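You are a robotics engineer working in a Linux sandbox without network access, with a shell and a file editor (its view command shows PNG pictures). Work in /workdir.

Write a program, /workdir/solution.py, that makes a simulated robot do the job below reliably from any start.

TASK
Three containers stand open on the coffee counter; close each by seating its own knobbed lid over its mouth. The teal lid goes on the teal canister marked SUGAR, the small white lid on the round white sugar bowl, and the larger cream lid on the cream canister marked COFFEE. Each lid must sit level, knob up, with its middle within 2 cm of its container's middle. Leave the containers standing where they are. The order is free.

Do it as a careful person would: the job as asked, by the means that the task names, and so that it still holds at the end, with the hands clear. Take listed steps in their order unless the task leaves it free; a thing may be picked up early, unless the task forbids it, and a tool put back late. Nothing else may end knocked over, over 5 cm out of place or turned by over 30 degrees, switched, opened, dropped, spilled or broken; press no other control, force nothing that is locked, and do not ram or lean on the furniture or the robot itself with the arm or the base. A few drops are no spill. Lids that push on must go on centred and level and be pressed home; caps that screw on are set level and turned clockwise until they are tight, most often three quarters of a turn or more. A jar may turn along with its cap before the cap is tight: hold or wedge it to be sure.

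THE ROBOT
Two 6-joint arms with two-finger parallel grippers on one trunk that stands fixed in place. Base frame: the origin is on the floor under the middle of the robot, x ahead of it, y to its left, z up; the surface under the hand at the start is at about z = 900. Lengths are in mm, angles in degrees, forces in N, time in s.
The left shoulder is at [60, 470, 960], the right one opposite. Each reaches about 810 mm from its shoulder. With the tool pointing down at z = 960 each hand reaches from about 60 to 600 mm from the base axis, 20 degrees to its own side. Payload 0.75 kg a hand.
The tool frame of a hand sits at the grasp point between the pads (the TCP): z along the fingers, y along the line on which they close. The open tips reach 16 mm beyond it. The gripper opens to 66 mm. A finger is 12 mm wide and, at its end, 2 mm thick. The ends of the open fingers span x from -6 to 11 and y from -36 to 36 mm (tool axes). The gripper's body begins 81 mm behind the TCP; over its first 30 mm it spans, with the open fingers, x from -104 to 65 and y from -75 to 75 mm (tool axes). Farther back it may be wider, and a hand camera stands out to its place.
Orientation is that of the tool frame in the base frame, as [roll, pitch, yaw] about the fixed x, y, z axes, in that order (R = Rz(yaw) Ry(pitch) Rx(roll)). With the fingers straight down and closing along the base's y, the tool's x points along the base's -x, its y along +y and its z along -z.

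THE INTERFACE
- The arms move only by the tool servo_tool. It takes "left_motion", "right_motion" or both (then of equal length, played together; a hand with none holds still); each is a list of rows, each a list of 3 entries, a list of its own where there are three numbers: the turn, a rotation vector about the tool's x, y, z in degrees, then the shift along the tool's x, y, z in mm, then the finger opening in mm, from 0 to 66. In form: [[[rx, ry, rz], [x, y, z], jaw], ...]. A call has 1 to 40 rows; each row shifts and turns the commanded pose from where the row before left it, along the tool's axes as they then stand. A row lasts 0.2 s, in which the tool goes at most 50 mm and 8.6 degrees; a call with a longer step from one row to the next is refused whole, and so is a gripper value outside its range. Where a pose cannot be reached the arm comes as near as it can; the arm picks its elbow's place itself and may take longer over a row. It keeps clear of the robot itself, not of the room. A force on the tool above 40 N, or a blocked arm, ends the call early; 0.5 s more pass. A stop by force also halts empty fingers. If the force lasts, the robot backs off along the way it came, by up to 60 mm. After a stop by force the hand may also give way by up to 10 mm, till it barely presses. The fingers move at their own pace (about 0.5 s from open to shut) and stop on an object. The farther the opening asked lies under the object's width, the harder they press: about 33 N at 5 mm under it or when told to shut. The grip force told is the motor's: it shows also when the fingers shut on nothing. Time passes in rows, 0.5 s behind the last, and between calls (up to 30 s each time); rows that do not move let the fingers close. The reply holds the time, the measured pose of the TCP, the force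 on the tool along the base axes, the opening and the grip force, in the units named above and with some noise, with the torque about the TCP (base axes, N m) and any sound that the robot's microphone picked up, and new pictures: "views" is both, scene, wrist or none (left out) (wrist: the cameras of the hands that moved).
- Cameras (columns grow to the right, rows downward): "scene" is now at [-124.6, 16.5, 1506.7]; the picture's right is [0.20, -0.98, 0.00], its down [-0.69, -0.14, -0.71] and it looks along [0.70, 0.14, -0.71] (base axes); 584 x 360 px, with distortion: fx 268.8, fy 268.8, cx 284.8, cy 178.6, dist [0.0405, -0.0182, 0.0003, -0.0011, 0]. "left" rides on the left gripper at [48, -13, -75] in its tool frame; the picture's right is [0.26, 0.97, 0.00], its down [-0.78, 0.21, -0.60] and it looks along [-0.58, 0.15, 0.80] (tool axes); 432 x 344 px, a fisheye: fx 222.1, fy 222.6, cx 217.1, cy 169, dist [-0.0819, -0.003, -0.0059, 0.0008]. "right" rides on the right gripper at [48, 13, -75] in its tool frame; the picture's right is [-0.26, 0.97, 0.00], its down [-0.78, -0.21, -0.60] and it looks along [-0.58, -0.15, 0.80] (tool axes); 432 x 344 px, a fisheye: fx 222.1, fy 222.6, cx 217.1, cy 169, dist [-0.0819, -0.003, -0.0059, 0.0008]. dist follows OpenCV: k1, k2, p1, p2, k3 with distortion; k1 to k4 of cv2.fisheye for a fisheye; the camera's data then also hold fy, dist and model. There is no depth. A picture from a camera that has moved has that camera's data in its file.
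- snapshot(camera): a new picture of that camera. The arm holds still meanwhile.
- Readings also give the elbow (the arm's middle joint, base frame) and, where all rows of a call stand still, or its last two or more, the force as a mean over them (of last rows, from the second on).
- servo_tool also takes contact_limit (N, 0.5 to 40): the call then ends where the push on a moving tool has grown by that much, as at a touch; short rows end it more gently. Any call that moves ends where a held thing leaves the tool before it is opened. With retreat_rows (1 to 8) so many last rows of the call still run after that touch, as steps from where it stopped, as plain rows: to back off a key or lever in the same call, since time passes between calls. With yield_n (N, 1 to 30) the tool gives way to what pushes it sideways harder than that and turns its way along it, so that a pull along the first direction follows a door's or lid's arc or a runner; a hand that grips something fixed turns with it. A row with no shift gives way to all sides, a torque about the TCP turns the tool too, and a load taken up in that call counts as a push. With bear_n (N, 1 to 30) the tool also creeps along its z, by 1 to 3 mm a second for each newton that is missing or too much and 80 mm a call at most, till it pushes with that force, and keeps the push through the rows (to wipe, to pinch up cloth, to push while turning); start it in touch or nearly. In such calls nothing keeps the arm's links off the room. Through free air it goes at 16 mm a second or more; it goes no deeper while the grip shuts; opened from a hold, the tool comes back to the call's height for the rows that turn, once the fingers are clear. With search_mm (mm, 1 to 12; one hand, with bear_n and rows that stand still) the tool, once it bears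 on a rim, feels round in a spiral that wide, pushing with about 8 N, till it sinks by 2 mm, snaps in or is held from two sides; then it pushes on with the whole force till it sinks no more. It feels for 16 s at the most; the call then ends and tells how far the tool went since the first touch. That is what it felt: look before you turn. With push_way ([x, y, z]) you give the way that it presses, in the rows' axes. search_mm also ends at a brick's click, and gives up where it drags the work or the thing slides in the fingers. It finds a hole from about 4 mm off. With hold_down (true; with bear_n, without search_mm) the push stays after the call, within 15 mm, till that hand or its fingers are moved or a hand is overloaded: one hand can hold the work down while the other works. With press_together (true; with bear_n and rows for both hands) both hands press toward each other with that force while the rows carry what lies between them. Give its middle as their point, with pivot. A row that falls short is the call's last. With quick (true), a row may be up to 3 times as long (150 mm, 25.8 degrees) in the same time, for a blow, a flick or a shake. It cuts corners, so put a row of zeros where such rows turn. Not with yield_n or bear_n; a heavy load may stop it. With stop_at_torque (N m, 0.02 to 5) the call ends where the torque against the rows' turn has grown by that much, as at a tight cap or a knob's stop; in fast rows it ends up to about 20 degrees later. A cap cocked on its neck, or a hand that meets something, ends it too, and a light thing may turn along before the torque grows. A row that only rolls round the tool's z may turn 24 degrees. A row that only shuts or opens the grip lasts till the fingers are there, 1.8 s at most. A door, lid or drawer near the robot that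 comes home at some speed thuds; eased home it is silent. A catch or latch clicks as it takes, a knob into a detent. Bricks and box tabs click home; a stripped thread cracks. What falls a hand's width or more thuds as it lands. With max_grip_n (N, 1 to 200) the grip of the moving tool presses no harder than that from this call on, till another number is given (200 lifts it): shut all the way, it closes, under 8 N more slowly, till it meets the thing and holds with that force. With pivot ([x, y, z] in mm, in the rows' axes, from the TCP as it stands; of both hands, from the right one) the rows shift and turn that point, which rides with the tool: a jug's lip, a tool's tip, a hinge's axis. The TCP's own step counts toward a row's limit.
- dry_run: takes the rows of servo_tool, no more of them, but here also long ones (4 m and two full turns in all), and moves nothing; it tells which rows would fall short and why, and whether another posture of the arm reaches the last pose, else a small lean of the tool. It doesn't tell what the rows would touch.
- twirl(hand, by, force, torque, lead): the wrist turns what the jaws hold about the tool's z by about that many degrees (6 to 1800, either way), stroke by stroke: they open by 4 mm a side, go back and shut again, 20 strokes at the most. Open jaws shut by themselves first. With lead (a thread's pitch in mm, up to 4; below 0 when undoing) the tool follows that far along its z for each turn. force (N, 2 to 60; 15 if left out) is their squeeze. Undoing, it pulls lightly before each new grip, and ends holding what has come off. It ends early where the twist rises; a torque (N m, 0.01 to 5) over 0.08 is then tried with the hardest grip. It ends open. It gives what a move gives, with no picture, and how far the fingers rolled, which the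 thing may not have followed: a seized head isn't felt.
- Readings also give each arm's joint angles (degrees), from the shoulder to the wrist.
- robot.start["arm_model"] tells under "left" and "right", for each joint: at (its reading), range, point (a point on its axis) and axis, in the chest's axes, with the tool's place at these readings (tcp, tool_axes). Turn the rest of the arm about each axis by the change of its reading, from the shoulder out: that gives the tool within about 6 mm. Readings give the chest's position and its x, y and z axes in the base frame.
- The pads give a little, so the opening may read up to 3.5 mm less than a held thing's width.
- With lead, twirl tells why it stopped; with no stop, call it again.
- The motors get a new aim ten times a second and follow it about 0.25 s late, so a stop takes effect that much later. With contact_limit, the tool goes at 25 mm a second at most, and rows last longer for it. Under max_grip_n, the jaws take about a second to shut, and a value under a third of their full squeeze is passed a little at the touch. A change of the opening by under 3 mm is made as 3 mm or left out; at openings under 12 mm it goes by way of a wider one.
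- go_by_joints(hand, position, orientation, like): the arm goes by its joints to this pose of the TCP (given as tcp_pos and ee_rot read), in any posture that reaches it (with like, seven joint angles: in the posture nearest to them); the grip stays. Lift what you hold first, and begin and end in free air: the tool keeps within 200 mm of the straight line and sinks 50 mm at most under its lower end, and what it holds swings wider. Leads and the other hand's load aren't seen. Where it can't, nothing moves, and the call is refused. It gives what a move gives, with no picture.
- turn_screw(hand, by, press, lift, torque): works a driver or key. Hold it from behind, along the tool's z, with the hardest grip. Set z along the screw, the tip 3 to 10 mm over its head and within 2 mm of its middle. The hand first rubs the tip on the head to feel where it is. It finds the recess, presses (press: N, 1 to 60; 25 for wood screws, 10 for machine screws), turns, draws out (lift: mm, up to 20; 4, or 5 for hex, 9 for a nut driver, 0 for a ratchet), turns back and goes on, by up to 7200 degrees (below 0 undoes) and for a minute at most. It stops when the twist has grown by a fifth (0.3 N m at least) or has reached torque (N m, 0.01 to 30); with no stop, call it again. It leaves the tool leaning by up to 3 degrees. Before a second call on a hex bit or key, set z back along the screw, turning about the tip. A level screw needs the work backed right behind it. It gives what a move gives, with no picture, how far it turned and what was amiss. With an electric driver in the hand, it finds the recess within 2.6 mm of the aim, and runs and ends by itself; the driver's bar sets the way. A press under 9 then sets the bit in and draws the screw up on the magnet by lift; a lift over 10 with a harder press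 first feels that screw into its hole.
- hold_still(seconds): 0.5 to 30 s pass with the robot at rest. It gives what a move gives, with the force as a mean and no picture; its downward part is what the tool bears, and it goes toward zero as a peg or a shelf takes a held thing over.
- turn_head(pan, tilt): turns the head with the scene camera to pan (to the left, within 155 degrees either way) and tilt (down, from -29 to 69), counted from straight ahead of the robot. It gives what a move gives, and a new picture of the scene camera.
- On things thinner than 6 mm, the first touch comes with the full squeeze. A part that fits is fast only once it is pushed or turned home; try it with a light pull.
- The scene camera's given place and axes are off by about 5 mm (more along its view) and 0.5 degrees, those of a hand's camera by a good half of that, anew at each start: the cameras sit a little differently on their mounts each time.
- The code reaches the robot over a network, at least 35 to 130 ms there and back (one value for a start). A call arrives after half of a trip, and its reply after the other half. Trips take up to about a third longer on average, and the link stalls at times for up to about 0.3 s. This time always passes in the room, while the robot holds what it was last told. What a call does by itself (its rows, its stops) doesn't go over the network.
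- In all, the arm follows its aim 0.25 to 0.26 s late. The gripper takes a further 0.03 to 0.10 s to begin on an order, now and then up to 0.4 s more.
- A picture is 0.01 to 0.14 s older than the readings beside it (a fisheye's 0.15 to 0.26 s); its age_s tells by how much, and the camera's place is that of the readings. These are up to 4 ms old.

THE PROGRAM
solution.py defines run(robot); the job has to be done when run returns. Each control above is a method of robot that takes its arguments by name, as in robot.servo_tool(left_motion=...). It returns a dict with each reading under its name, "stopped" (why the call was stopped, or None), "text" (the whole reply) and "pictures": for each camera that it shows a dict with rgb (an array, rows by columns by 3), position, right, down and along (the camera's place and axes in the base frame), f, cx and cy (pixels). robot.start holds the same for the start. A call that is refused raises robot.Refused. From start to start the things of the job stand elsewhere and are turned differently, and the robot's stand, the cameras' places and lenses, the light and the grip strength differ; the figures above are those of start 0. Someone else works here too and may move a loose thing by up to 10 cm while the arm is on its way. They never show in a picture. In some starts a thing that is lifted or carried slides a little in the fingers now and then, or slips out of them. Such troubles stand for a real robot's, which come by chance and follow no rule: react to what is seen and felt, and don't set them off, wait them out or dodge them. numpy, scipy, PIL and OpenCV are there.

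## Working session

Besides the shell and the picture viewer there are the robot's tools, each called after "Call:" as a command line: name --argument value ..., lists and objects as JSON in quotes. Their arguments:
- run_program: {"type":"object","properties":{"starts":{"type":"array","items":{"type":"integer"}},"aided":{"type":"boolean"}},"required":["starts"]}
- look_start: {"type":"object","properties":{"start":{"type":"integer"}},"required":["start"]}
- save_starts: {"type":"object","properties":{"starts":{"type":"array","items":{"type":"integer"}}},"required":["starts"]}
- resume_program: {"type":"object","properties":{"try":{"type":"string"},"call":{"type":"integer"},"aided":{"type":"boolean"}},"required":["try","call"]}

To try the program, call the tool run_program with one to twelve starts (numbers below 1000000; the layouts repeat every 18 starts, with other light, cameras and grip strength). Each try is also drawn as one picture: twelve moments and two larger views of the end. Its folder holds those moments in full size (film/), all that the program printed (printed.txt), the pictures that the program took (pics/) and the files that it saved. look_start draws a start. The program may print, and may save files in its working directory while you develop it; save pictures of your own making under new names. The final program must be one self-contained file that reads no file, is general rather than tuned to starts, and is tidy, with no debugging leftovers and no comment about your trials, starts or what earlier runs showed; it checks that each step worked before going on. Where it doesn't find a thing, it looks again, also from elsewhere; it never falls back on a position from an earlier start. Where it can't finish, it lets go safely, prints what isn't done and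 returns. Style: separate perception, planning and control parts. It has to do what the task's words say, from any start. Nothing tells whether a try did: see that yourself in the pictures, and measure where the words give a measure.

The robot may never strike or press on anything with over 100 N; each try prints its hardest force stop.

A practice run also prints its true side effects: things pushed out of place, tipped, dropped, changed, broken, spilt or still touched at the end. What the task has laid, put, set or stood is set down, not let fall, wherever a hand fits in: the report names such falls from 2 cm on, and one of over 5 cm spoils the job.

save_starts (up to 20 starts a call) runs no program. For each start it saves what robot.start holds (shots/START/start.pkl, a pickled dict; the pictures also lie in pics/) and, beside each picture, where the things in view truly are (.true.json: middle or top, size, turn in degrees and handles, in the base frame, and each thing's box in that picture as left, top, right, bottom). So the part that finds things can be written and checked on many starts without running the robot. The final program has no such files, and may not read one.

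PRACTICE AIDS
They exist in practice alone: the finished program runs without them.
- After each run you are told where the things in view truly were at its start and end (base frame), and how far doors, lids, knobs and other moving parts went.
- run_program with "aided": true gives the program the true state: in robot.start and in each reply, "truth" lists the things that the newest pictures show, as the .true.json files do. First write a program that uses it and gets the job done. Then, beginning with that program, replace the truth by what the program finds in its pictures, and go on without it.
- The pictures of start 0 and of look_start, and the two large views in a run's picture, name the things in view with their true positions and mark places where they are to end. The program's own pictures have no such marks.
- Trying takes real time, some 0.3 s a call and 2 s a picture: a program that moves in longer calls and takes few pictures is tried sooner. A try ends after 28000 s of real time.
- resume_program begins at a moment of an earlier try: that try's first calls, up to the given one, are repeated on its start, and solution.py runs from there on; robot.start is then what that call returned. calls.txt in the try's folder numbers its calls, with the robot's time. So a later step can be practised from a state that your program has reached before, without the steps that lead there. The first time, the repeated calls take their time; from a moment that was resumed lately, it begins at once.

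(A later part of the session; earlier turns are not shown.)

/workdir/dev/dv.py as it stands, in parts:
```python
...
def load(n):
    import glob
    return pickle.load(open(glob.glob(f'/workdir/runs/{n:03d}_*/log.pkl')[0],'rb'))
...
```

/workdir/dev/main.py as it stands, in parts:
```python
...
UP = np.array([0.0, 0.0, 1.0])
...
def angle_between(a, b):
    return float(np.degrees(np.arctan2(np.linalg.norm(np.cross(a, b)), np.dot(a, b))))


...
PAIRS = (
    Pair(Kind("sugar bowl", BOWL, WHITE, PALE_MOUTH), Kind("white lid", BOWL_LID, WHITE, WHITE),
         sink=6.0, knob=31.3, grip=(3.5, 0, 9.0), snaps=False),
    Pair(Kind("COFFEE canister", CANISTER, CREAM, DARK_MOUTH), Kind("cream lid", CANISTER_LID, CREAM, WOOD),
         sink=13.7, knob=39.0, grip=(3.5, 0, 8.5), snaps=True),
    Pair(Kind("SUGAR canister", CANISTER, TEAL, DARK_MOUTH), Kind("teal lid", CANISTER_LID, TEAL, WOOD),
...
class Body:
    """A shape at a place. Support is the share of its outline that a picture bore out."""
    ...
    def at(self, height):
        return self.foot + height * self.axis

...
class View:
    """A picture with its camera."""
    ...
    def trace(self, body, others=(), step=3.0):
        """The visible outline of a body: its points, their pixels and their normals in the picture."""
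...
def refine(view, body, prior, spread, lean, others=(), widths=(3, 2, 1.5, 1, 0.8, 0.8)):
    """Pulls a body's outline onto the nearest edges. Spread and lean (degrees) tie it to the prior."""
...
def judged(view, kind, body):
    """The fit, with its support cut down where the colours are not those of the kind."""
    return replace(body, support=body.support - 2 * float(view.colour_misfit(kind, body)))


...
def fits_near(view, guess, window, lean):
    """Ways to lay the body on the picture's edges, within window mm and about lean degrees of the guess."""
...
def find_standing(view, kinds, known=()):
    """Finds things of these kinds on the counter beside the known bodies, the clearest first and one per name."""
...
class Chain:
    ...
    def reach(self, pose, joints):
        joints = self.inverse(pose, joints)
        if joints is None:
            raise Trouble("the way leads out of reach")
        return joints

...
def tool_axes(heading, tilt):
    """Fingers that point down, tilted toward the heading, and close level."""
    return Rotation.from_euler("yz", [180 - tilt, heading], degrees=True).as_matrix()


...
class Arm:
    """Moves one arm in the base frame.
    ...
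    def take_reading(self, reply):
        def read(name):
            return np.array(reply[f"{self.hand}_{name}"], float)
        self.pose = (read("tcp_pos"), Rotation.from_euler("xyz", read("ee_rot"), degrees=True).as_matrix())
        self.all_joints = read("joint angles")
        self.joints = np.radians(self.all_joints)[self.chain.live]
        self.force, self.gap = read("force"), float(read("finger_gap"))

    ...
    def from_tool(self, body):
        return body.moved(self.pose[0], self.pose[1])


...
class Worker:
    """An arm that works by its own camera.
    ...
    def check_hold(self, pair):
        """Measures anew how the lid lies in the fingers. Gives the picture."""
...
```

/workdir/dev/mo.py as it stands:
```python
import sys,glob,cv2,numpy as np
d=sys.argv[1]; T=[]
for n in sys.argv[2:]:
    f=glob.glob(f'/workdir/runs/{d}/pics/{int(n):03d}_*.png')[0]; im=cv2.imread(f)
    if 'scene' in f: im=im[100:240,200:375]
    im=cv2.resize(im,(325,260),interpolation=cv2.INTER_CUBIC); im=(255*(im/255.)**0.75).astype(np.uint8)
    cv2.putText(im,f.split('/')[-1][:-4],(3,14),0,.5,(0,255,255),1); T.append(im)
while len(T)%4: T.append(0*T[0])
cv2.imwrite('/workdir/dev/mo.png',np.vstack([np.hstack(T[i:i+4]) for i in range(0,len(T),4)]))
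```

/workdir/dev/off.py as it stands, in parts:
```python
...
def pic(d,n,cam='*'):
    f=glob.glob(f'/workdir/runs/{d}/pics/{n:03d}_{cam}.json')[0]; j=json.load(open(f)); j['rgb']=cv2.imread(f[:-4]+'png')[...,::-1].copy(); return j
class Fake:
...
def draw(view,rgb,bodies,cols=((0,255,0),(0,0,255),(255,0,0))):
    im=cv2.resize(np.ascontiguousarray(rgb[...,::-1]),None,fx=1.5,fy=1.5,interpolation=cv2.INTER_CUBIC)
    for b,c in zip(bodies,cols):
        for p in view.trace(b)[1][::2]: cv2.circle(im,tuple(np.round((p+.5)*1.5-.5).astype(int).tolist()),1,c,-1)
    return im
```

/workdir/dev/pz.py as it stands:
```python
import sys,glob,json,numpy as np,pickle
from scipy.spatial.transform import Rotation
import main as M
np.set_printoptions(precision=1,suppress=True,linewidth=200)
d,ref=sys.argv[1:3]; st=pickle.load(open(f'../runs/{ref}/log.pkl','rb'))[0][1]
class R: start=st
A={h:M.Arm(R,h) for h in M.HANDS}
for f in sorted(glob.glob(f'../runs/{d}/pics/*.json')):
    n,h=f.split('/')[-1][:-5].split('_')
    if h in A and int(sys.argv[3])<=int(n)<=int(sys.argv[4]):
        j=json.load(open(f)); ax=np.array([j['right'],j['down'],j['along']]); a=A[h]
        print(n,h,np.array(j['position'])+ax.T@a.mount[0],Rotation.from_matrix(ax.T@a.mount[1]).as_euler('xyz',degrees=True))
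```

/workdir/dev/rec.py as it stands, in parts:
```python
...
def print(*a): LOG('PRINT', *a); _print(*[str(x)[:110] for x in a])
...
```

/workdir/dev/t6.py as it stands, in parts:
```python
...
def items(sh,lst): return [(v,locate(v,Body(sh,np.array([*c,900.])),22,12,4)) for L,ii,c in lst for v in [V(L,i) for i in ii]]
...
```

```bash
cd /workdir/dev; cat > dr.py <<'EOF'
import sys,glob,pickle,numpy as np
from scipy.spatial.transform import Rotation
np.set_printoptions(precision=1,suppress=True,linewidth=200)
for d in sys.argv[1:]:
  for f in sorted(glob.glob(f'../runs/{d}*/aims.pkl')):
    L=pickle.load(open(f.replace('aims','log'),'rb')); A=pickle.load(open(f,'rb')); print(f)
    for h in ('left','right'):
        out=[]
        for i,hh,aim in A:
            if hh==h and abs(aim[0][0]-290)<25 and abs(abs(aim[0][1])-470)<25:
                r=L[i][1]; out.append(f"{i}{'*'*(L[i][0]=='go_by_joints')}:{np.array(r[h+'_tcp_pos'])-aim[0]}")
        print(' ',h,' '.join(out).replace('  ',' '))
EOF
python3 dr.py 027 028 024 | cut -c1-420
```

```text
../runs/027_start2032/aims.pkl
  left 1:[ 1.2 1.2 -0.7] 2*:[-0.1 0.8 1.9] 48:[ 3.4 0.1 -2.3] 147:[ 3.2 0.5 -7.9]
  right 3:[ 0.4 -2.7 -2.9] 4*:[-1. -0.5 0.2] 92:[ 3.3 2.9 -3.8]
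../runs/027_start2033/aims.pkl
  left 1:[ 1.5 2.7 -3.1] 2*:[-0.4 0.9 1. ] 148:[ 2.8 -0.4 -5.4]
  right 3:[ 1.5 -1.2 -2.3] 4*:[-0.8 -0.5 0.1] 48:[ 3.1 -0.9 -2.2] 101:[ 3.7 -1.2 -4.7]
../runs/024_start0/aims.pkl
  left 1:[ 0.8 2.1 -1.9] 2*:[-0.1 0.7 0.8] 31:[ 0.  3. -6.8] 32*:[-1.3 0.4 -2.3] 84:[ 1.1 -1. -5. ] 229:[-0.6 -0.4 -6.1] 230*:[-0.8 0.3 0.3] 284:[ 4. -0.1 -2.4] 310:[ 3.4 0.5 -2. ] 340:[ 2.9 -0.5 -3. ]
  right 3:[ 1. -0.9 -1.6] 4*:[-0.2 -0.1 1.3] 38:[ 2.9 -0.2 -0.9] 145:[ 3.  0.3 -0.2] 172:[ 1.5 0.8 -1. ] 204:[4. 0.1 1.1]
../runs/024_start1021/aims.pkl
  left 1:[ 1.3 2.9 -1.9] 2*:[-0.7 0.1 1.1] 198:[ 2.6 -0.3 -5. ] 223:[ 2.9 -1.8 -4. ] 250:[ 3.8 -2.9 -3.3]
  right 3:[ 0.5 -2.3 -0.3] 4*:[-1.5 -1.  0.9] 45:[ 1.8 -0.7 -2.7] 98:[ 4.2 -0.9 -2.2] 123:[ 2.9 -0.1 -2.7] 151:[ 3.  0.1 -3. ]
../runs/024_start16/aims.pkl
  left 1:[ 0.7 1.2 -1.1] 2*:[-0.2 0.5 1.4] 48:[ 3.3 -0.4 -2.5] 178:[ 0.7 0.4 -6. ] 179*:[-0.8 0.1 0.6] 231:[ 1.8 -0.9 -8.6] 256:[ 2.5 -1. -9.7] 281:[ -0.1 -0.9 -10.7]
  right 3:[ 0.9 -1.8 -1.5] 4*:[-1. -0.3 0.6] 99:[ 3.  1.6 -2.1] 124:[ 3.8 1.3 -3.5] 152:[ 3.  1.6 -3.8]
```

```bash
cd /workdir/dev; cat > dr2.py <<'EOF'
import sys,glob,pickle,numpy as np
import main as M
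np.set_printoptions(precision=2,suppress=True,linewidth=200)
d,h,lo,hi=sys.argv[1],sys.argv[2],int(sys.argv[3]),int(sys.argv[4])
L=pickle.load(open(f'../runs/{d}/log.pkl','rb')); A=pickle.load(open(f'../runs/{d}/aims.pkl','rb'))
class R: start=L[0][1]
a=M.Arm(R,h); prev=None
for i,hh,aim in A:
    if hh==h and lo<=i<=hi:
        a.take_reading(L[i][1]); q=a.chain.reach(a.pose,a.joints); 
        dist=0 if prev is None else np.linalg.norm(prev-aim[0]); prev=aim[0]
        if dist>float(sys.argv[5]): print(i,L[i][0][:5],round(dist),a.pose[0].round(),np.degrees(a.chain.reach(aim,q)-q),np.degrees(a.joints).round(),a.force.round())
EOF
python3 dr2.py 024_start16 left 170 290 30
```

```text
174 servo 77 [ 372.  350. 1022.] [0. 0. 0. 0. 0. 0.] [ 20. -22. 125.   1.  48.  -2.] [ 3. -2.  4.]
177 servo 34 [ 373.  350. 1050.] [ 0.1  -0.92 -0.62 -0.19  0.17  0.17] [ 20. -23. 121.   2.  52.  -2.] [  1.  -0. -10.]
178 servo 166 [ 290.  471. 1132.] [ 0.65 -0.4  -0.77 -0.65  0.27  0.44] [ -1. -36. 110.   1.  85.  -0.] [  2.  -3. -10.]
181 servo 127 [ 319.  378. 1051.] [ 0.43  0.39 -0.08 -0.22 -0.37  0.27] [ 19. -35. 128.   1.  57.  -1.] [0. 0. 9.]
183 servo 179 [ 340.  227. 1138.] [ 0.05  0.07 -0.92  0.15 -0.1  -0.12] [ 41. -16.  97.   1.  69.  -2.] [ -8.   8. -12.]
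185 servo 37 [ 352.  216. 1111.] [ 0.17  0.14 -0.08 -0.02 -0.43  0.22] [ 41. -14. 100.   1.  64.  -2.] [1. 0. 7.]
187 servo 70 [ 383.  185. 1055.] [ 0.27 -0.19  0.02 -0.2  -0.35  0.59] [ 41.  -5. 102.   1.  53.  -2.] [2. 0. 7.]
192 servo 193 [ 336.  370. 1022.] [-0.19 -0.06  0.38  0.21 -0.5  -0.24] [ 20. -31. 131.   0.  50.  -1.] [-0. -0.  8.]
194 servo 66 [376. 358. 971.] [-0.09  0.11  0.04  0.18 -0.27  0.  ] [ 19. -19. 132.   1.  36.  -2.] [ 1. -2.  8.]
206 servo 127 [ 375.  361. 1058.] [-0.05 -1.46 -0.76  0.17 -0.25  0.09] [ 18. -23. 119.   2.  55.  -3.] [  1.  -2. -10.]
208 servo 177 [ 384.  186. 1059.] [ 0.01 -0.45 -0.42  0.13 -0.38 -0.05] [ 41.  -5. 101.   2.  55.  -2.] [-11.   9.  -9.]
228 servo 47 [ 384.  185. 1044.] [ 0.06 -1.66 -1.22 -0.15  0.36  0.45] [ 40.  -5. 104.   4.  50.  -4.] [ -1.   1. -10.]
231 servo 305 [ 291.  469. 1129.] [-0.22 -1.06 -0.7  -0.01 -0.03 -0.25] [  0. -36. 110.   0.  85.   0.] [  1.  -2. -10.]
233 servo 251 [ 342.  227. 1123.] [-0.07 -0.03 -1.14  0.26 -0.03 -0.32] [ 40. -16. 100.   1.  66.  -1.] [-7.  8. -7.]
235 servo 40 [ 357.  213. 1094.] [ 0.15 -0.31  0.38  0.03 -0.61  0.04] [ 40. -12. 102.   1.  61.  -2.] [ 2. -1.  9.]
237 servo 64 [ 387.  184. 1046.] [ 0.04 -0.16  0.2   0.08 -0.42 -0.07] [ 41.  -4. 102.   1.  52.  -2.] [ 2. -0.  8.]
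253 servo 47 [ 389.  186. 1042.] [-0.05 -1.9  -0.97 -0.01  0.26  0.02] [ 40.  -4. 104.   2.  50.  -3.] [ 0.  1. -9.]
256 servo 305 [ 292.  469. 1128.] [-0.38 -1.13 -0.87  0.14  0.22 -0.12] [  0. -36. 111.  -0.  85.   0.] [ -0.  -4. -11.]
258 servo 251 [ 348.  229. 1124.] [ 0.18 -0.43 -0.54  0.28 -0.53 -0.18] [ 40. -15.  99.   0.  67.  -1.] [-10.   9.  -9.]
260 servo 40 [ 361.  213. 1095.] [-0.04 -0.18  0.23  0.09 -0.26 -0.09] [ 40. -12. 101.   2.  61.  -3.] [ 0. -2.  9.]
262 servo 64 [ 392.  187. 1045.] [ 0.03 -0.18  0.01  0.2  -0.18 -0.12] [ 40.  -3. 102.   2.  52.  -3.] [ 2. -1.  7.]
278 servo 47 [ 393.  188. 1042.] [-0.06 -2.04 -0.91  0.02  0.13  0.18] [ 40.  -4. 103.   2.  51.  -4.] [ -1.   0. -10.]
281 servo 305 [ 289.  469. 1127.] [-0.43 -0.67 -1.3   0.23  0.09 -0.37] [  0. -36. 111.  -0.  85.   0.] [ 1. -3. -6.]
```

```bash
cd /workdir/dev; cat ../runs/026_start2033/printed.txt | cut -c1-150; python3 pz.py 026_start2033 027_start2033 165 300; ls ../runs/026_start2033/pics/*.png | sed 's/.*\///; s/.png//' | tr '\n' ' ' | tail -c 900; echo; awk '{printf "%s:%s:%s ", $1,$2,substr($4,1,4)}' ../runs/026_start2033/calls.txt | tail -c 2200
```

```text
sugar bowl: stopped in row 9 (right hand): the force on the tool passed its limit at 40 N (the readings are from after the stop); the commanded pose i
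sugar bowl: stopped in row 10 (right hand): the held thing left the tool; the commanded pose is now the measured one
COFFEE canister: stopped in row 4 (right hand): the held thing left the tool; the commanded pose is now the measured one
166 right [ 323.8 -301.4  966.8] [ 179.7   30.5 -146.6]
171 right [ 322.2 -303.5  948.1] [ 179.7   30.1 -146.5]
174 right [ 322.6 -304.9  941.5] [ 179.7   30.  -147. ]
176 right [ 322.6 -304.5  940.7] [ 179.9   30.1 -146.9]
178 right [ 322.3 -303.9 1051.4] [ 179.9   30.5 -147.1]
181 right [ 409.5 -124.4 1053.4] [ 179.5   30.6 -135.2]
183 right [ 409.5 -124.4 1053.4] [ 179.5   30.6 -135.2]
187 right [ 411.8 -126.3 1049.4] [ 168.6   29.5 -140.6]
202 right [ 365.9 -167.3 1117.6] [ 179.7   29.8 -134.9]
204 right [ 379.5 -152.1 1091.1] [ 179.7   29.6 -134.9]
206 right [ 407.6 -123.2 1038.5] [ 179.7   29.  -134.9]
210 right [ 408.6 -124.3 1026. ] [ 179.7   29.3 -135. ]
213 right [ 408.  -124.3 1017.7] [ 179.6   29.2 -135. ]
215 right [ 407.8 -123.9 1017.8] [ 179.9   29.2 -134.6]
223 right [ 409.3 -123.  1050.4] [ 179.8   29.7 -134.6]
228 left [ 406.7   97.5 1112. ] [179.1  30.3 133.3]
230 left [ 438.6   72.1 1056.3] [178.9  30.  133.1]
232 left [ 439.7   71.1 1039.9] [-179.6   29.5  132.8]
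234 left [ 289.9  231.4 1023.2] [179.2  30.8 133.1]
237 left [319.2 200.9 970.4] [178.9  30.4 133.2]
242 left [318.4 199.9 949.6] [-179.8   29.7  133.4]
244 left [320.1 199.2 947.7] [-179.9   29.9  133.3]
246 left [321.2 197.9 948.9] [-179.9   30.4  133.1]
248 left [ 319.8  200.  1059. ] [179.3  29.8 133.3]
250 left [ 437.7   70.  1062. ] [179.7  30.2 133.1]
252 left [ 437.7   70.  1062. ] [179.7  30.2 133.1]
254 left [ 439.7   69.1 1047.2] [-179.4   30.2  133.5]
263 left [ 439.7   68.3 1024.5] [-179.5   30.7  133. ]
276 left [ 439.8   72.5 1062.6] [178.9  30.3 133. ]
000_left 000_right 000_scene 007_scene 010_right 012_right 016_right 019_right 021_right 025_right 029_right 031_right 034_right 037_right 038_scene 039_right 041_scene 043_right 046_right 056_scene 059_left 063_right 066_right 068_right 071_right 073_right 076_right 081_right 087_right 089_right 098_scene 100_left 105_right 107_right 109_right 112_right 114_right 116_right 120_right 124_right 126_right 129_right 131_right 132_scene 133_right 135_right 145_right 150_right 153_scene 155_right 157_right 162_right 164_right 166_right 171_right 174_right 176_right 178_right 181_right 182_scene 183_right 187_right 200_scene 202_right 204_right 206_right 210_right 213_right 215_right 223_right 226_scene 228_left 230_left 232_left 234_left 237_left 242_left 244_left 246_left 248_left 250_left 251_scene 252_left 254_left 263_left 276_left 278_scene 
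6:204.3:serv 97:205.7:serv 98:207.2:serv 99:207.3:snap 100:208.8:serv 101:209.0:snap 102:212.6:serv 103:212.7:snap 104:218.2:serv 105:218.3:snap 106:219.7:turn 107:219.9:snap 108:222.9:serv 109:223.0:snap 110:224.8:serv 111:226.2:serv 112:227.6:serv 113:229.1:serv 114:230.5:serv 115:232.5:serv 116:233.9:serv 117:235.4:serv 118:235.5:snap 119:236.9:serv 120:238.1:serv 121:240.1:serv 122:241.8:serv 123:242.0:snap 124:248.8:serv 125:249.9:turn 126:256.4:serv 127:256.6:snap 128:259.4:serv 129:259.5:snap 130:262.2:serv 131:264.4:serv 132:265.9:serv 133:266.0:snap 134:271.1:serv 135:271.3:snap 136:274.1:serv 137:274.2:snap 138:277.1:serv 139:278.8:serv 140:280.2:serv 141:280.3:snap 142:282.1:serv 143:283.5:serv 144:283.6:snap 145:285.2:serv 146:285.4:snap 147:288.8:serv 148:288.9:snap 149:293.5:serv 150:293.6:snap 151:295.1:turn 152:295.3:snap 153:297.3:serv 154:298.9:serv 155:300.6:serv 156:300.7:snap 157:302.7:serv 158:304.1:serv 159:305.6:serv 160:307.0:serv 161:308.4:serv 162:310.1:serv 163:311.0:serv 164:312.0:serv 165:314.2:serv 166:318.9:serv 167:319.7:go_b 168:320.9:turn 169:327.6:serv 170:327.7:snap 171:331.7:serv 172:331.8:snap 173:334.6:serv 174:334.7:snap 175:337.2:serv 176:338.9:serv 177:339.0:snap 178:340.9:serv 179:342.4:serv 180:342.5:snap 181:343.9:serv 182:344.0:snap 183:346.0:serv 184:347.6:serv 185:349.3:serv 186:350.3:serv 187:351.5:serv 188:353.8:serv 189:355.6:serv 190:355.7:snap 191:361.5:serv 192:362.6:turn 193:369.6:serv 194:369.7:snap 195:372.9:serv 196:373.0:snap 197:376.0:serv 198:376.1:snap 199:380.5:serv 200:380.6:snap 201:383.6:serv 202:383.7:snap 203:386.5:serv 204:387.9:serv 205:389.6:serv 206:391.0:serv 207:391.1:snap 208:392.7:serv 209:392.8:snap 210:394.4:serv 211:394.6:snap 212:397.9:serv 213:398.1:snap 214:402.2:serv 215:402.4:snap 216:403.8:turn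 217:404.0:snap 218:406.9:serv 219:407.1:snap 220:409.1:serv 221:410.5:serv 222:411.9:serv 223:413.3:serv 224:414.8:serv 225:416.2:serv 226:417.7:serv 227:419.1:serv 228:419.2:snap 229:421.2:serv 230:422.8:serv 231:424.4:serv 232:426.1:serv 233:427.7:serv 234:429.3:serv 235:430.9:serv 236:432.4:serv 237:434.4:serv 238:436.9:serv 239:438.9:serv 240:439.0:snap 241:445.1:serv 242:446.2:turn 
```

```bash
cd /workdir/dev; cat ../runs/026_start2030/printed.txt | cut -c1-130; ls -d ../runs/*start14 ../runs/*1022; python3 pz.py 026_start2030 010_start14 28 150 | sed 's/  */ /g; s/\.[0-9]//g' | tr '\n' ';'; ls ../runs/026_start2030/pics/*scene.png | sed 's/.*\///; s/_scene.png//' | tr '\n' ' '
```

```text
sugar bowl: stopped in row 14 (right hand): the held thing left the tool; the commanded pose is now the measured one
sugar bowl: the white lid is not in the fingers
sugar bowl: the sugar bowl is not found
sugar bowl: stopped in row 22 (right hand): the force on the tool passed its limit at 41 N (the readings are from after the stop);
sugar bowl: the white lid is not where it was
sugar bowl: the white lid is not where it was
sugar bowl: the white lid is not where it was
sugar bowl: the white lid is not in the fingers
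sugar bowl: the white lid is not where it was
sugar bowl: the white lid is not where it was
Not done: the sugar bowl is not closed with the white lid.
../runs/010_start14
../runs/018_start1022
029 right [326 -69 937] [-180. 42. -107];031 right [327 -69 937] [-179 42 -107. ];034 right [ 328 -69 1019] [ 179 40 -107];047 left [ 233 392 1046. ] [179 30 155];050 left [ 236 407 1045] [179 30 160];054 right [ 233 -530 1039] [-179 29 162];057 right [ 612 -343 983] [179 65 -90];060 right [ 460 -230. 1129] [-179 30 -147];062 right [ 496 -83. 1089] [-179 41 -137];065 right [ 497 -57 1060] [-179 47 -152];067 right [ 556 -23 1023] [ 179 47 -152];071 right [ 556 -27 1003] [ 180. 48. -152];074 right [ 435 -246 1110] [-179 45 -147];076 right [ 480 -216 1067] [-179 45 -147];081 right [ 488 -212. 1044] [-179 45 -147];085 right [ 488 -209 1030] [-179 45 -147. ];097 left [ 233 392 1046] [179 30 155];099 left [ 213 401 1046] [179 31 155];102 left [ 217 406 1045] [179 30 158];104 left [ 234 398 1049] [179 31. 158];108 right [ 616 -345 983] [180. 65 -90];111 right [ 477 -71 1080] [ 179 47 -152];116 right [ 474 -72 1079] [ 180. 47 -152];118 right [ 479. -67 1077] [-179 47 -152];121 right [ 574 -94. 1058] [ 179 59 -143. ];123 right [ 559 -253 1104] [-180. 30. -155];127 left [ 444 104 1114. ] [179 30 153. ];131 left [ 234 393 1047] [179 30 155];136 left [ 222 395 1045] [179 30 154];138 left [ 234 401 1048] [179 31. 158];142 right [ 613 -345 982] [179 65 -90];145 right [ 475 -71 1079] [-179 47 -152];150 right [ 475 -73. 1083] [-179 47 -152];000 007 043 044 045 093 094 095 113 114 129 133 134 147 148 163 167 168 184 185 203 230 254 282 306 307 308 331 332 333 352 369 377 378 379 398 
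```

```bash
cd /workdir/dev; python3 mo.py 026_start2030 43 60 62 65 113 118 121 123 129 108 111 116; ls ../shots | tr '\n' ' '; python3 - <<'EOF'
import json,glob
f=glob.glob('/workdir/shots/14/pics/*scene.true.json')
for t in json.load(open(f[0])) if isinstance(json.load(open(f[0])),list) else json.load(open(f[0]))['things']: print(t.get('name'),t.get('centre'),t.get('size'))
EOF
awk '{printf "%s:%s:%s ", $1,$2,substr($4,1,4)}' ../runs/026_start2030/calls.txt | cut -d' ' -f80-112
```

```text
0 1 10 101 102 11 110 119 12 128 13 137 14 146 15 16 17 2 20 29 3 30 38 4 47 48 5 56 6 65 66 7 74 8 83 84 9 92 lid [370.0, 200.0, 922.0] [101.0, 101.0, 44.0]
canister [401.0, 51.0, 945.0] [96.0, 96.0, 90.0]
sugar bowl lid [327.0, -67.0, 918.0] [78.0, 78.0, 36.0]
sugar bowl [555.0, -27.0, 932.0] [89.0, 89.0, 65.0]
lid [370.0, -300.0, 922.0] [101.0, 101.0, 44.0]
canister [509.0, -201.0, 945.0] [96.0, 96.0, 90.0]
milk jug [565.0, 237.0, 955.0] [133.0, 88.0, 110.0]
bar cloth [618.0, -353.0, 901.0] None
80:168.8:serv 81:168.9:snap 82:172.8:serv 83:172.9:snap 84:178.2:serv 85:185.2:serv 86:185.3:snap 87:192.9:serv 88:193.0:snap 89:199.3:serv 90:200.7:turn 91:202.1:turn 92:208.3:serv 93:208.4:snap 94:211.6:serv 95:211.6:snap 96:215.8:serv 97:215.8:snap 98:220.8:serv 99:220.9:snap 100:226.6:serv 101:231.6:serv 102:231.7:snap 103:237.4:serv 104:238.6:turn 105:244.0:serv 106:244.1:snap 107:248.7:serv 108:249.9:turn 109:251.4:turn 110:254.8:serv 111:254.9:snap 112:259.6:serv
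```

View /workdir/dev/mo.png

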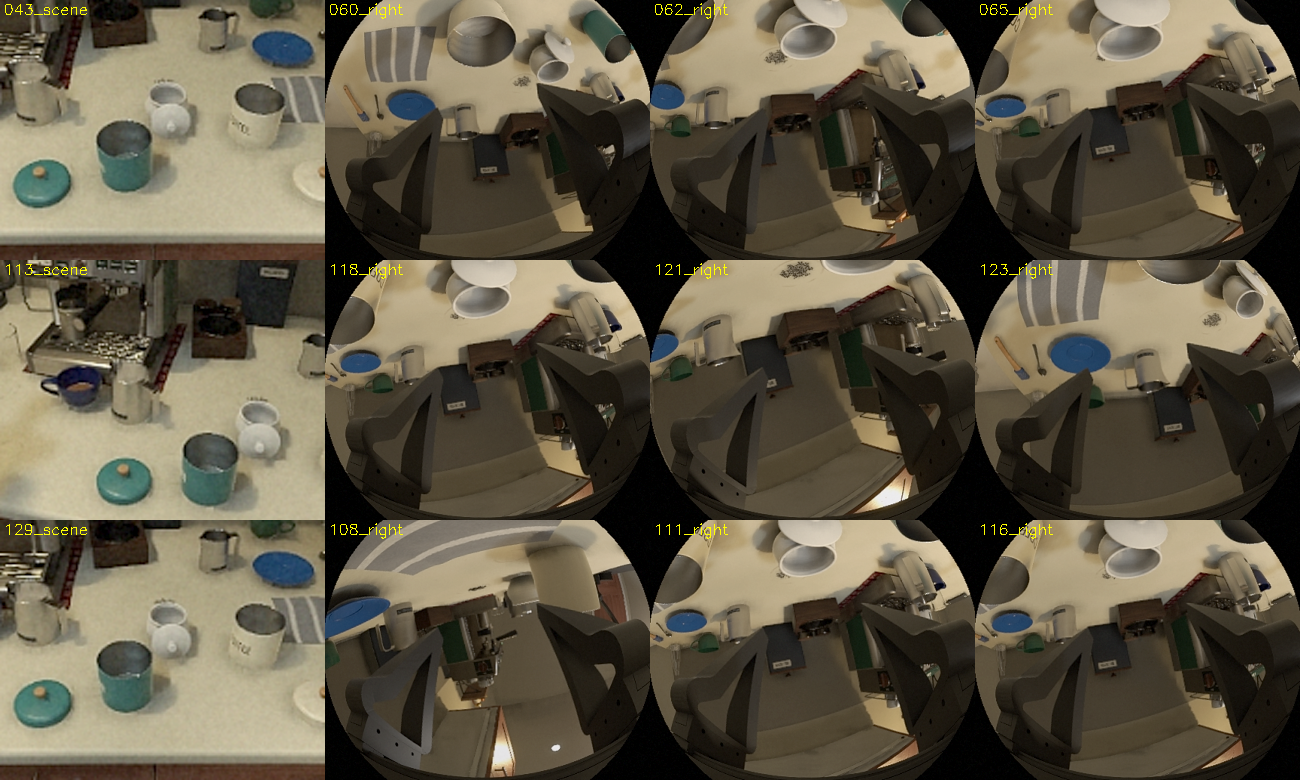

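```bash
cd /workdir/dev; python3 - <<'EOF'
import glob
d='../runs/026_start2030'
P=sorted(f.split('/')[-1][:-4] for f in glob.glob(d+'/pics/*.png'))[3:]
o=[]
for l in open(d+'/calls.txt'):
    w=l.split()
    if len(w)<4 or not w[0].isdigit(): continue
    if w[3] in('snapshot','turn_head'): o.append((int(w[0]),'['+P.pop(0)[:5]+']'))
    else: o.append((int(w[0]),f'{w[0]}:{w[3][:2]}@{w[1]}'))
print(' '.join(s for n,s in o if 24<n<125))
EOF
```

```text
25:se@49.0 [034_r] 27:se@53.2 28:se@54.2 29:se@56.2 30:se@58.2 31:se@64.4 32:go@65.2 [043_s] [044_s] [045_s] 36:se@74.7 [047_l] 38:se@78.8 [050_l] 40:se@83.3 41:se@85.9 [054_r] 43:se@96.2 [057_r] 45:se@103.8 [060_r] 47:se@108.5 [062_r] 49:se@112.0 [065_r] 51:se@115.0 [067_r] 53:se@118.6 54:se@120.6 [071_r] 56:se@125.4 [074_r] 58:se@128.4 [076_r] 60:se@132.0 61:se@134.0 62:se@135.4 [081_r] 64:se@137.6 65:se@138.9 66:se@140.1 [085_r] 68:se@141.7 69:se@142.5 70:se@144.5 71:se@146.7 72:se@151.5 [093_s] [094_s] [095_s] 76:se@160.9 [097_l] 78:se@164.6 [099_l] 80:se@168.8 [102_l] 82:se@172.8 [104_l] 84:se@178.2 85:se@185.2 [108_r] 87:se@192.9 [111_r] 89:se@199.3 [113_s] [114_s] 92:se@208.3 [116_r] 94:se@211.6 [118_r] 96:se@215.8 [121_r] 98:se@220.8 [123_r] 100:se@226.6 101:se@231.6 [127_l] 103:se@237.4 [129_s] 105:se@244.0 [131_l] 107:se@248.7 [133_s] [134_s] 110:se@254.8 [136_l] 112:se@259.6 [138_l] 114:se@264.9 115:se@271.7 [142_r] 117:se@279.7 [145_r] 119:se@285.9 [147_s] [148_s] 122:se@294.8 [150_r] 124:se@298.2
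```

```bash
cd /workdir/dev; cat > cl.py <<'EOF'
import glob,sys
d='../runs/'+sys.argv[1]
P=sorted(f.split('/')[-1][:-4] for f in glob.glob(d+'/pics/*.png'))[3:]
o=[]
for l in open(d+'/calls.txt'):
    w=l.split()
    if len(w)<4 or not w[0].isdigit(): continue
    if w[3] in('snapshot','turn_head'): o.append((int(w[0]),'['+P.pop(0)[:5]+']'))
    else: o.append((int(w[0]),f'{w[0]}:{w[3][:2]}@{w[1]}'))
print(' '.join(s for n,s in o if int(sys.argv[2])<=n<=int(sys.argv[3])))
EOF
python3 cl.py 026_start2030 120 142; python3 pz.py 026_start2030 010_start14 148 165; cat off.py | head -30
```

```text
[147_s] [148_s] 122:se@294.8 [150_r] 124:se@298.2 [152_r] 126:se@301.3 [154_r] 128:se@304.2 129:se@305.8 130:se@307.2 [159_r] 132:se@312.4 133:se@318.1 134:go@318.9 [163_s] 136:se@326.1 [165_l] 138:se@331.1 [167_s] [168_s] 141:se@337.3 [170_l]
150 right [ 475.7  -73.  1083.1] [-179.9   47.9 -152.4]
152 right [ 496.9  -57.9 1059.9] [-179.6   47.9 -151.9]
154 right [ 556.9  -25.5 1021.7] [-179.9   47.8 -152.1]
159 right [ 554.3  -26.6 1001.6] [-179.8   47.4 -152.2]
165 left [ 220.5  395.1 1047.4] [179.3  30.9 155.1]
"""Replays hand pictures of a run made without the recorder."""
import sys,glob,json,numpy as np,pickle,cv2
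from scipy.spatial.transform import Rotation
import main as M
np.set_printoptions(precision=1,suppress=True,linewidth=200)
def pic(d,n,cam='*'):
    f=glob.glob(f'/workdir/runs/{d}/pics/{n:03d}_{cam}.json')[0]; j=json.load(open(f)); j['rgb']=cv2.imread(f[:-4]+'png')[...,::-1].copy(); return j
class Fake:
    def __init__(s,d,ref): s.d=d; s.start=pickle.load(open(f'/workdir/runs/{ref}/log.pkl','rb'))[0][1]; s.n=0
    def snapshot(s,camera): return {'pictures':{camera:pic(s.d,s.n,camera)}}
def draw(view,rgb,bodies,cols=((0,255,0),(0,0,255),(255,0,0))):
    im=cv2.resize(np.ascontiguousarray(rgb[...,::-1]),None,fx=1.5,fy=1.5,interpolation=cv2.INTER_CUBIC)
    for b,c in zip(bodies,cols):
        for p in view.trace(b)[1][::2]: cv2.circle(im,tuple(np.round((p+.5)*1.5-.5).astype(int).tolist()),1,c,-1)
    return im
```

```bash
cd /workdir/dev; cat > o2.py <<'EOF'
from off import *
r=Fake('026_start2033','027_start2033'); a=M.Arm(r,'right'); w=M.Worker(a); P=M.PAIRS[1]; a.gap=18.5
ax=np.array([0.5,0,-0.866]); ax=M.tool_axes(0,30).T@M.UP
w.held=M.Body(P.lid.shape,np.array(P.grip)-P.knob*ax,ax); T=[]
for n in (178,181,183,187):
    r.n=n; old=w.held; v=w.check_hold(P)
    print(n,w.held.at(P.knob),np.degrees(w.held.axis),round(w.held.support,2))
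    F=sorted(map(a.in_tool,M.fits_near(v,a.from_tool(old),16,21)),key=lambda f:-f.support); S=[]
    for f in F:
        if all(np.linalg.norm(f.foot-s.foot)>1.5 for s in S): S.append(f)
    for f in S[:4]: print('    ',f.at(P.knob),np.degrees(f.axis),round(f.support,2))
    T.append(draw(v,pic(r.d,n)['rgb'],[a.from_tool(w.held)])[:400])
cv2.imwrite('mo.png',np.vstack([np.hstack(T[:2]),np.hstack(T[2:])]))
EOF
python3 o2.py
```

```text
178 [ 9.6  0.2 17.7] [-30.5   8.7 -47.7] 0.86
     [ 9.6  0.2 17.7] [-30.5   8.7 -47.7] 0.86
     [ 8.9 -3.  19.9] [-33.1   3.9 -46.6] 0.58
     [12.3 -2.8 24.7] [-28.5   1.5 -49.7] 0.57
     [ 1.7 -0.9 22.7] [-39.    7.4 -41.3] 0.53
181 [ 9.9  0.3 17.9] [-30.1  11.2 -47.5] 0.84
     [ 9.9  0.3 17.9] [-30.1  11.2 -47.5] 0.84
     [ 8.9 -3.  20.6] [-33.6   6.2 -46. ] 0.59
     [ 1.9 -0.8 23.2] [-38.3   9.9 -41.4] 0.54
     [17.3 -3.   9. ] [-13.8   2.9 -55.5] 0.54
183 [10.   0.3 17.9] [-30.   11.2 -47.5] 0.82
     [10.   0.3 17.9] [-30.   11.2 -47.5] 0.86
     [ 1.3  2.6 17.5] [-35.9  16.  -41.7] 0.6
     [12.9 -2.7 22.8] [-27.8   5.3 -49.8] 0.55
     [ 2.1 -0.6 23.2] [-37.6  10.2 -42. ] 0.54
187 [ 9.9  0.4 17.9] [-30.   11.4 -47.5] 0.86
     [ 9.9  0.4 17.9] [-30.   11.4 -47.5] 0.87
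     [ 1.3  2.1 18. ] [-36.3  15.4 -41.6] 0.59
     [ 9.1 -2.8 20.6] [-33.3   6.5 -46.2] 0.55
     [12.5 -1.2 24.8] [-27.7   6.3 -49.8] 0.55
```

View /workdir/dev/mo.png

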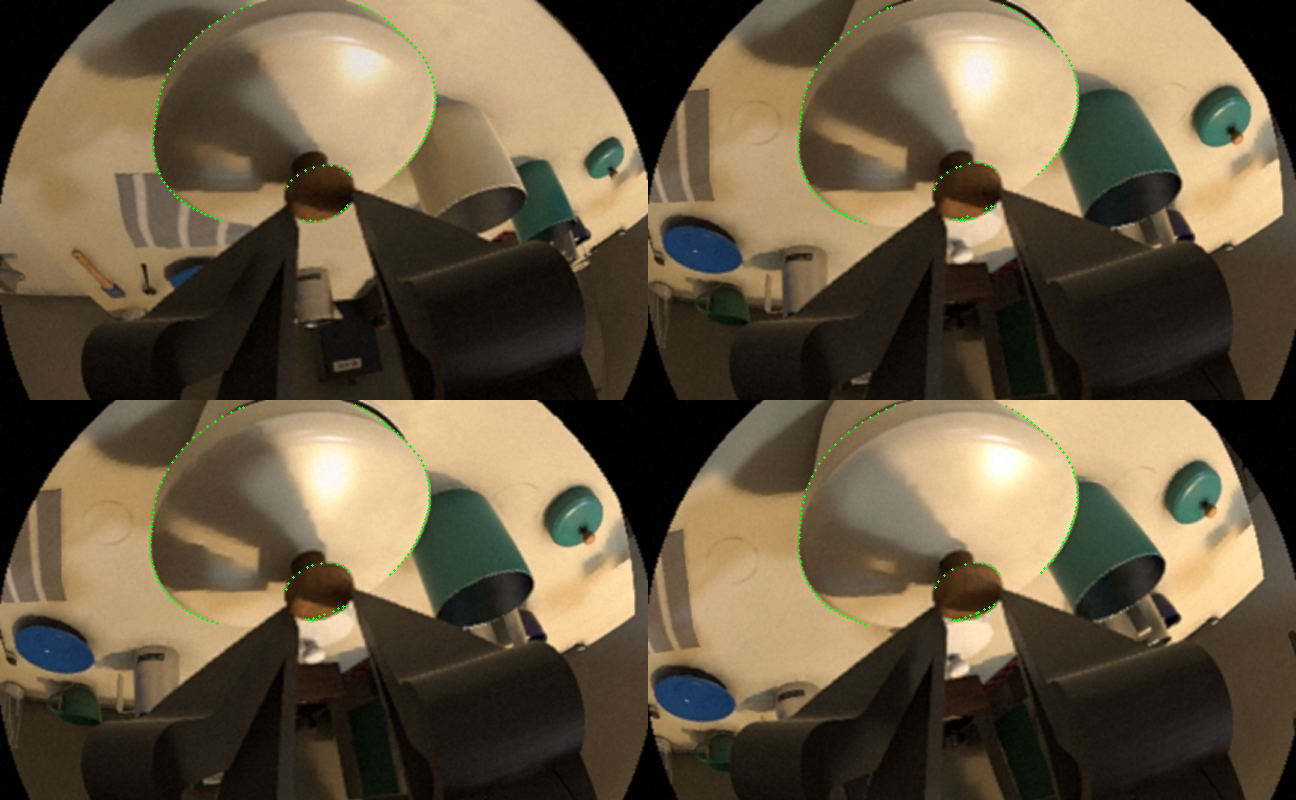

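```bash
cd /workdir/dev; python3 - <<'EOF'
import glob,re,numpy as np
np.set_printoptions(precision=1,suppress=True,linewidth=200)
A=[]
for f in sorted(glob.glob('../runs/01[2-9]*/dev.txt')+glob.glob('../runs/02*/dev.txt')):
    prev=None;k=0
    for l in open(f):
        if ' plan ' in l: k=0
        m=re.search(r'knob \[([^\]]*)\] gap (\S+)',l)
        if m:
            v=np.array(m.group(1).split(),float); k+=1
            if k<=3:
                A.append((k,*v))
                if k>1 and np.linalg.norm(v-prev)>2: print(f.split('/')[2],l.split()[0],l.split()[2],k,prev,v,m.group(2))
            prev=v
A=np.array(A)
for k in (1,2,3): print(k,(A[:,0]==k).sum(),np.percentile(A[A[:,0]==k,1:],[0,10,50,90,100],axis=0).T.ravel())
EOF
cat inj.py | head -40
```

```text
013_start17 28 white 3 [ 2.3 -0.6  8.3] [ 5.4 -0.9 12.3] 18.3
014_start27 27 white 2 [ 2.6 -0.7  7.4] [ 5.9 -0.5 12.2] 18.2
016_start3 127 cream 2 [ 3.1 -0.5  8.5] [ 4.4 -0.6 10.8] 19.7
027_start2032 29 white 3 [2.6 0.4 9.3] [ 4.5  0.7 11.7] 18.4
027_start2032 71 cream 2 [ 3.1 -0.6  7.9] [ 8.7 -0.6 16. ] 19.7
027_start2033 30 white 3 [ 3.6 -0.4  7.8] [ 7.  -0.6 12.6] 18.3
1 134 [ 1.3  2.1  3.1  3.8  4.9 -1.  -0.8 -0.4  0.9  1.2  6.7  7.8  8.5  9.5 14.8]
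2 100 [ 1.2  2.3  3.2  4.   8.7 -1.  -0.7 -0.2  0.9  1.1  6.5  7.5  8.5  9.5 16. ]
3 100 [ 1.2  2.3  3.2  4.2  8.6 -1.  -0.8 -0.3  0.9  1.1  6.6  7.6  8.6  9.6 16. ]

# ---- fault injection: lose each lid once, some way short of its container
_rng = np.random.default_rng()
_lost = set()
_bring = Worker.bring
def _bring_lossy(s, pair, goal, axes, bodies):
    if pair in _lost: return _bring(s, pair, goal, axes, bodies)
    _lost.add(pair)
    d = float(_rng.choice([3, 6, 12, 22]))
    back = unit((s.arm.from_tool(s.held).foot - goal.foot) * [1, 1, 0])
    _bring(s, pair, goal.moved(d * back), axes, bodies)
    s.arm.set_jaw(30.0); s.arm.set_jaw(0.0)
    raise Trouble(f"INJECTED loss {d}")
Worker.bring = _bring_lossy
```

```bash
cd /workdir/dev; cat > o3.py <<'EOF'
from off import *
from main import *
import time
def leaning(view, kind, bodies):
    fits=[]
    for body, tilt, azimuth in itertools.product(bodies, np.radians([35, 55]), np.radians(np.arange(0, 360, 15))):
        out = np.array([np.cos(azimuth), np.sin(azimuth), 0])
        r = kind.shape.radius
        guess = Body(kind.shape, body.foot + (body.shape.radius -5+ r * np.cos(tilt)) * out + r * np.sin(tilt) * UP, np.cos(tilt) * UP + np.sin(tilt) * out)
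        f=refine(view, guess, guess, 6.0, 8.0, [b for b in bodies], widths=(2,1.5,1,0.8))
        fits.append((judged(view, kind, f),f.support,len(view.trace(f,bodies)[0])))
    return sorted(fits,key=lambda f:-f[0].support)
for n in (7,43,44,45,129):
    v=View(pic('026_start2030',n))
    F=find_standing(v,[p.container for p in PAIRS]+[p.lid for p in PAIRS]); print(n,{k[:6]:(b.foot[:2].round().tolist(),round(b.support,2)) for k,b in F.items()})
    if n==7: B=[b for b in F.values() if b.shape.tall]
    for p in PAIRS:
        t=time.time(); L=leaning(v,p.lid,B)
        for f,s,k in L[:3 if p is PAIRS[0] else 1]: print('   ',p.lid.name,f.foot,round(angle_between(f.axis,UP)),round(f.support,2),round(s,2),k,round(time.time()-t,1))
EOF
python3 o3.py
```

```text
7 {'SUGAR ': ([393.0, 59.0], np.float64(0.91)), 'teal l': ([362.0, 208.0], np.float64(0.89)), 'COFFEE': ([501.0, -193.0], np.float64(0.85)), 'sugar ': ([547.0, -20.0], np.float64(0.76)), 'white ': ([320.0, -59.0], np.float64(0.74)), 'cream ': ([360.0, -291.0], np.float64(0.73))}
    white lid [614.3  -3.1 921.4] 34 0.33 0.53 17 1.1
    white lid [ 468.2 -138.5  930.9] 58 0.29 0.66 29 1.1
    white lid [ 453.8 -141.9  931.7] 60 0.28 0.58 32 1.1
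    cream lid [467.  42. 945.] 61 0.1 0.63 28 1.4
    teal lid [320.8  54.7 936.9] 57 -0.12 0.5 43 1.2
43 {'SUGAR ': ([394.0, 59.0], np.float64(0.9)), 'teal l': ([362.0, 208.0], np.float64(0.89)), 'COFFEE': ([501.0, -192.0], np.float64(0.84)), 'cream ': ([360.0, -291.0], np.float64(0.68)), 'sugar ': ([546.0, -20.0], np.float64(0.68))}
    white lid [490.4 -23.4 935.8] 56 0.62 0.62 31 1.0
    white lid [487.   -3.2 931.5] 53 0.43 0.43 24 1.0
    white lid [498.9  12.2 936.3] 55 0.41 0.63 21 1.0
    cream lid [546.7  46.5 941.7] 48 0.08 0.57 32 1.3
    teal lid [327.6  94.9 939. ] 52 -0.13 0.5 43 1.3
44 {'SUGAR ': ([391.0, 56.0], np.float64(0.9)), 'teal l': ([359.0, 205.0], np.float64(0.88)), 'COFFEE': ([499.0, -195.0], np.float64(0.84)), 'cream ': ([358.0, -294.0], np.float64(0.73)), 'sugar ': ([544.0, -23.0], np.float64(0.7))}
    white lid [488.  -24.9 935.8] 59 0.66 0.66 31 1.3
    white lid [485.5  -0.6 930.2] 56 0.5 0.51 21 1.3
    white lid [322.9  76.8 923.1] 35 0.48 0.65 32 1.3
    cream lid [ 542.6 -116.3  926.3] 34 0.06 0.58 28 1.3
    teal lid [319.6  76.8 936. ] 49 -0.12 0.52 42 1.3
45 {'teal l': ([365.0, 210.0], np.float64(0.89)), 'SUGAR ': ([397.0, 60.0], np.float64(0.89)), 'COFFEE': ([503.0, -191.0], np.float64(0.86)), 'sugar ': ([550.0, -18.0], np.float64(0.7)), 'cream ': ([362.0, -289.0], np.float64(0.66))}
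    white lid [490.4 -22.2 937.6] 56 0.64 0.64 30 1.1
    white lid [489.   -3.2 933.1] 47 0.5 0.5 24 1.1
    white lid [505.3  19.9 934.3] 53 0.47 0.59 18 1.1
    cream lid [548.  -77.8 943.3] 50 0.1 0.61 40 1.6
    teal lid [322.6  73.9 938.6] 54 -0.14 0.5 42 1.5
129 {'SUGAR ': ([393.0, 59.0], np.float64(0.9)), 'teal l': ([362.0, 208.0], np.float64(0.88)), 'COFFEE': ([501.0, -192.0], np.float64(0.83)), 'cream ': ([359.0, -291.0], np.float64(0.67)), 'sugar ': ([546.0, -20.0], np.float64(0.67)), 'white ': ([290.0, 368.0], np.float64(0.58))}
    white lid [491.  -23.4 935.4] 57 0.66 0.66 30 1.0
    white lid [489.6   1.8 937. ] 52 0.53 0.53 24 1.0
    white lid [486.  -38.6 932.5] 58 0.35 0.48 32 1.0
    cream lid [610.  -41.3 938.2] 54 0.06 0.57 28 1.2
    teal lid [323.8  54.8 938.4] 56 -0.14 0.5 42 1.2
```

```bash
cd /workdir/dev; cat pl.py; cat > fe.py <<'EOF'
import glob,pickle,numpy as np
import main as M
A=[]
for f in sorted(glob.glob('../runs/01[1-9]*/log.pkl')+glob.glob('../runs/02*/log.pkl')):
    L=pickle.load(open(f,'rb')); Ai=pickle.load(open(f.replace('log.pkl','aims.pkl'),'rb')); prev={}
    for i,h,aim in Ai:
        d=np.linalg.norm(aim[0]-prev.get(h,aim[0])); prev[h]=aim[0]
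        if d>35 and h+'_force' in L[i][1]: A.append((L[i][1][h+'_joint angles'][3],np.linalg.norm(L[i][1][h+'_force'])))
A=np.array(A)
for lo in range(25,100,8):
    m=(A[:,0]>=lo)&(A[:,0]<lo+8)
    if m.any(): print(lo,m.sum(),np.percentile(A[m,1],[50,90,100]).round())
EOF
python3 fe.py; python3 pz.py 026_start2033 027_start2033 10 47
```

```text
import cv2,numpy as np
def panel(series,xl,yl,title,w=480,h=330):
    im=np.full((h,w,3),255,'u1'); f=lambda x,y:(int(30+(x-xl[0])/(xl[1]-xl[0])*(w-40)),int(h-20-(y-yl[0])/(yl[1]-yl[0])*(h-30)))
    for y in np.linspace(*yl,7): cv2.line(im,f(xl[0],y),f(xl[1],y),(220,)*3); cv2.putText(im,f'{y:.3g}',(0,f(0,y)[1]),0,.33,(0,0,0))
    for x in np.linspace(*xl,7): cv2.line(im,f(x,yl[0]),f(x,yl[1]),(220,)*3); cv2.putText(im,f'{x:.3g}',(f(x,0)[0]-10,h-5),0,.33,(0,0,0))
    for xs,ys,c,r in series:
        for x,y in zip(xs,ys): cv2.circle(im,f(x,y),r,c,-1 if r<3 else 1)
    cv2.putText(im,title,(40,20),0,.5,(0,0,0)); return im
25 2 [33. 33. 33.]
33 5 [30. 35. 36.]
41 17 [18. 31. 39.]
49 81 [24. 30. 32.]
57 152 [22. 26. 29.]
65 158 [19. 23. 25.]
73 138 [14. 20. 23.]
81 118 [13. 18. 20.]
89 59 [11. 17. 18.]
97 83 [10. 15. 17.]
010 right [ 515.8  -71.2 1079.7] [ 179.7   36.6 -138.9]
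012 right [ 559.1  -36.4 1010.8] [ 179.8   36.1 -138.9]
016 right [560.  -32.3 993.4] [ 179.8   35.1 -138.8]
019 right [ 231.8  -88.3 1002.3] [ 179.9   36.3 -130.9]
021 right [267.8 -55.5 957.2] [ 179.7   36.  -130.8]
025 right [265.2 -58.8 941.8] [-179.8   36.2 -130.2]
029 right [264.9 -58.5 934.2] [ 179.3   35.9 -131.1]
031 right [265.2 -58.5 933.8] [ 179.3   35.8 -131.1]
034 right [ 264.4  -58.2 1045.5] [ 178.3   34.3 -132. ]
037 right [ 559.1  -31.4 1017.4] [ 178.6   34.4 -139.9]
039 right [ 559.1  -31.4 1017.4] [ 178.6   34.4 -139.9]
043 right [ 558.6  -32.7 1052.2] [-178.6   37.4 -137.8]
046 right [262.7 -45.4 968.9] [-178.8   37.6 -130.1]
```

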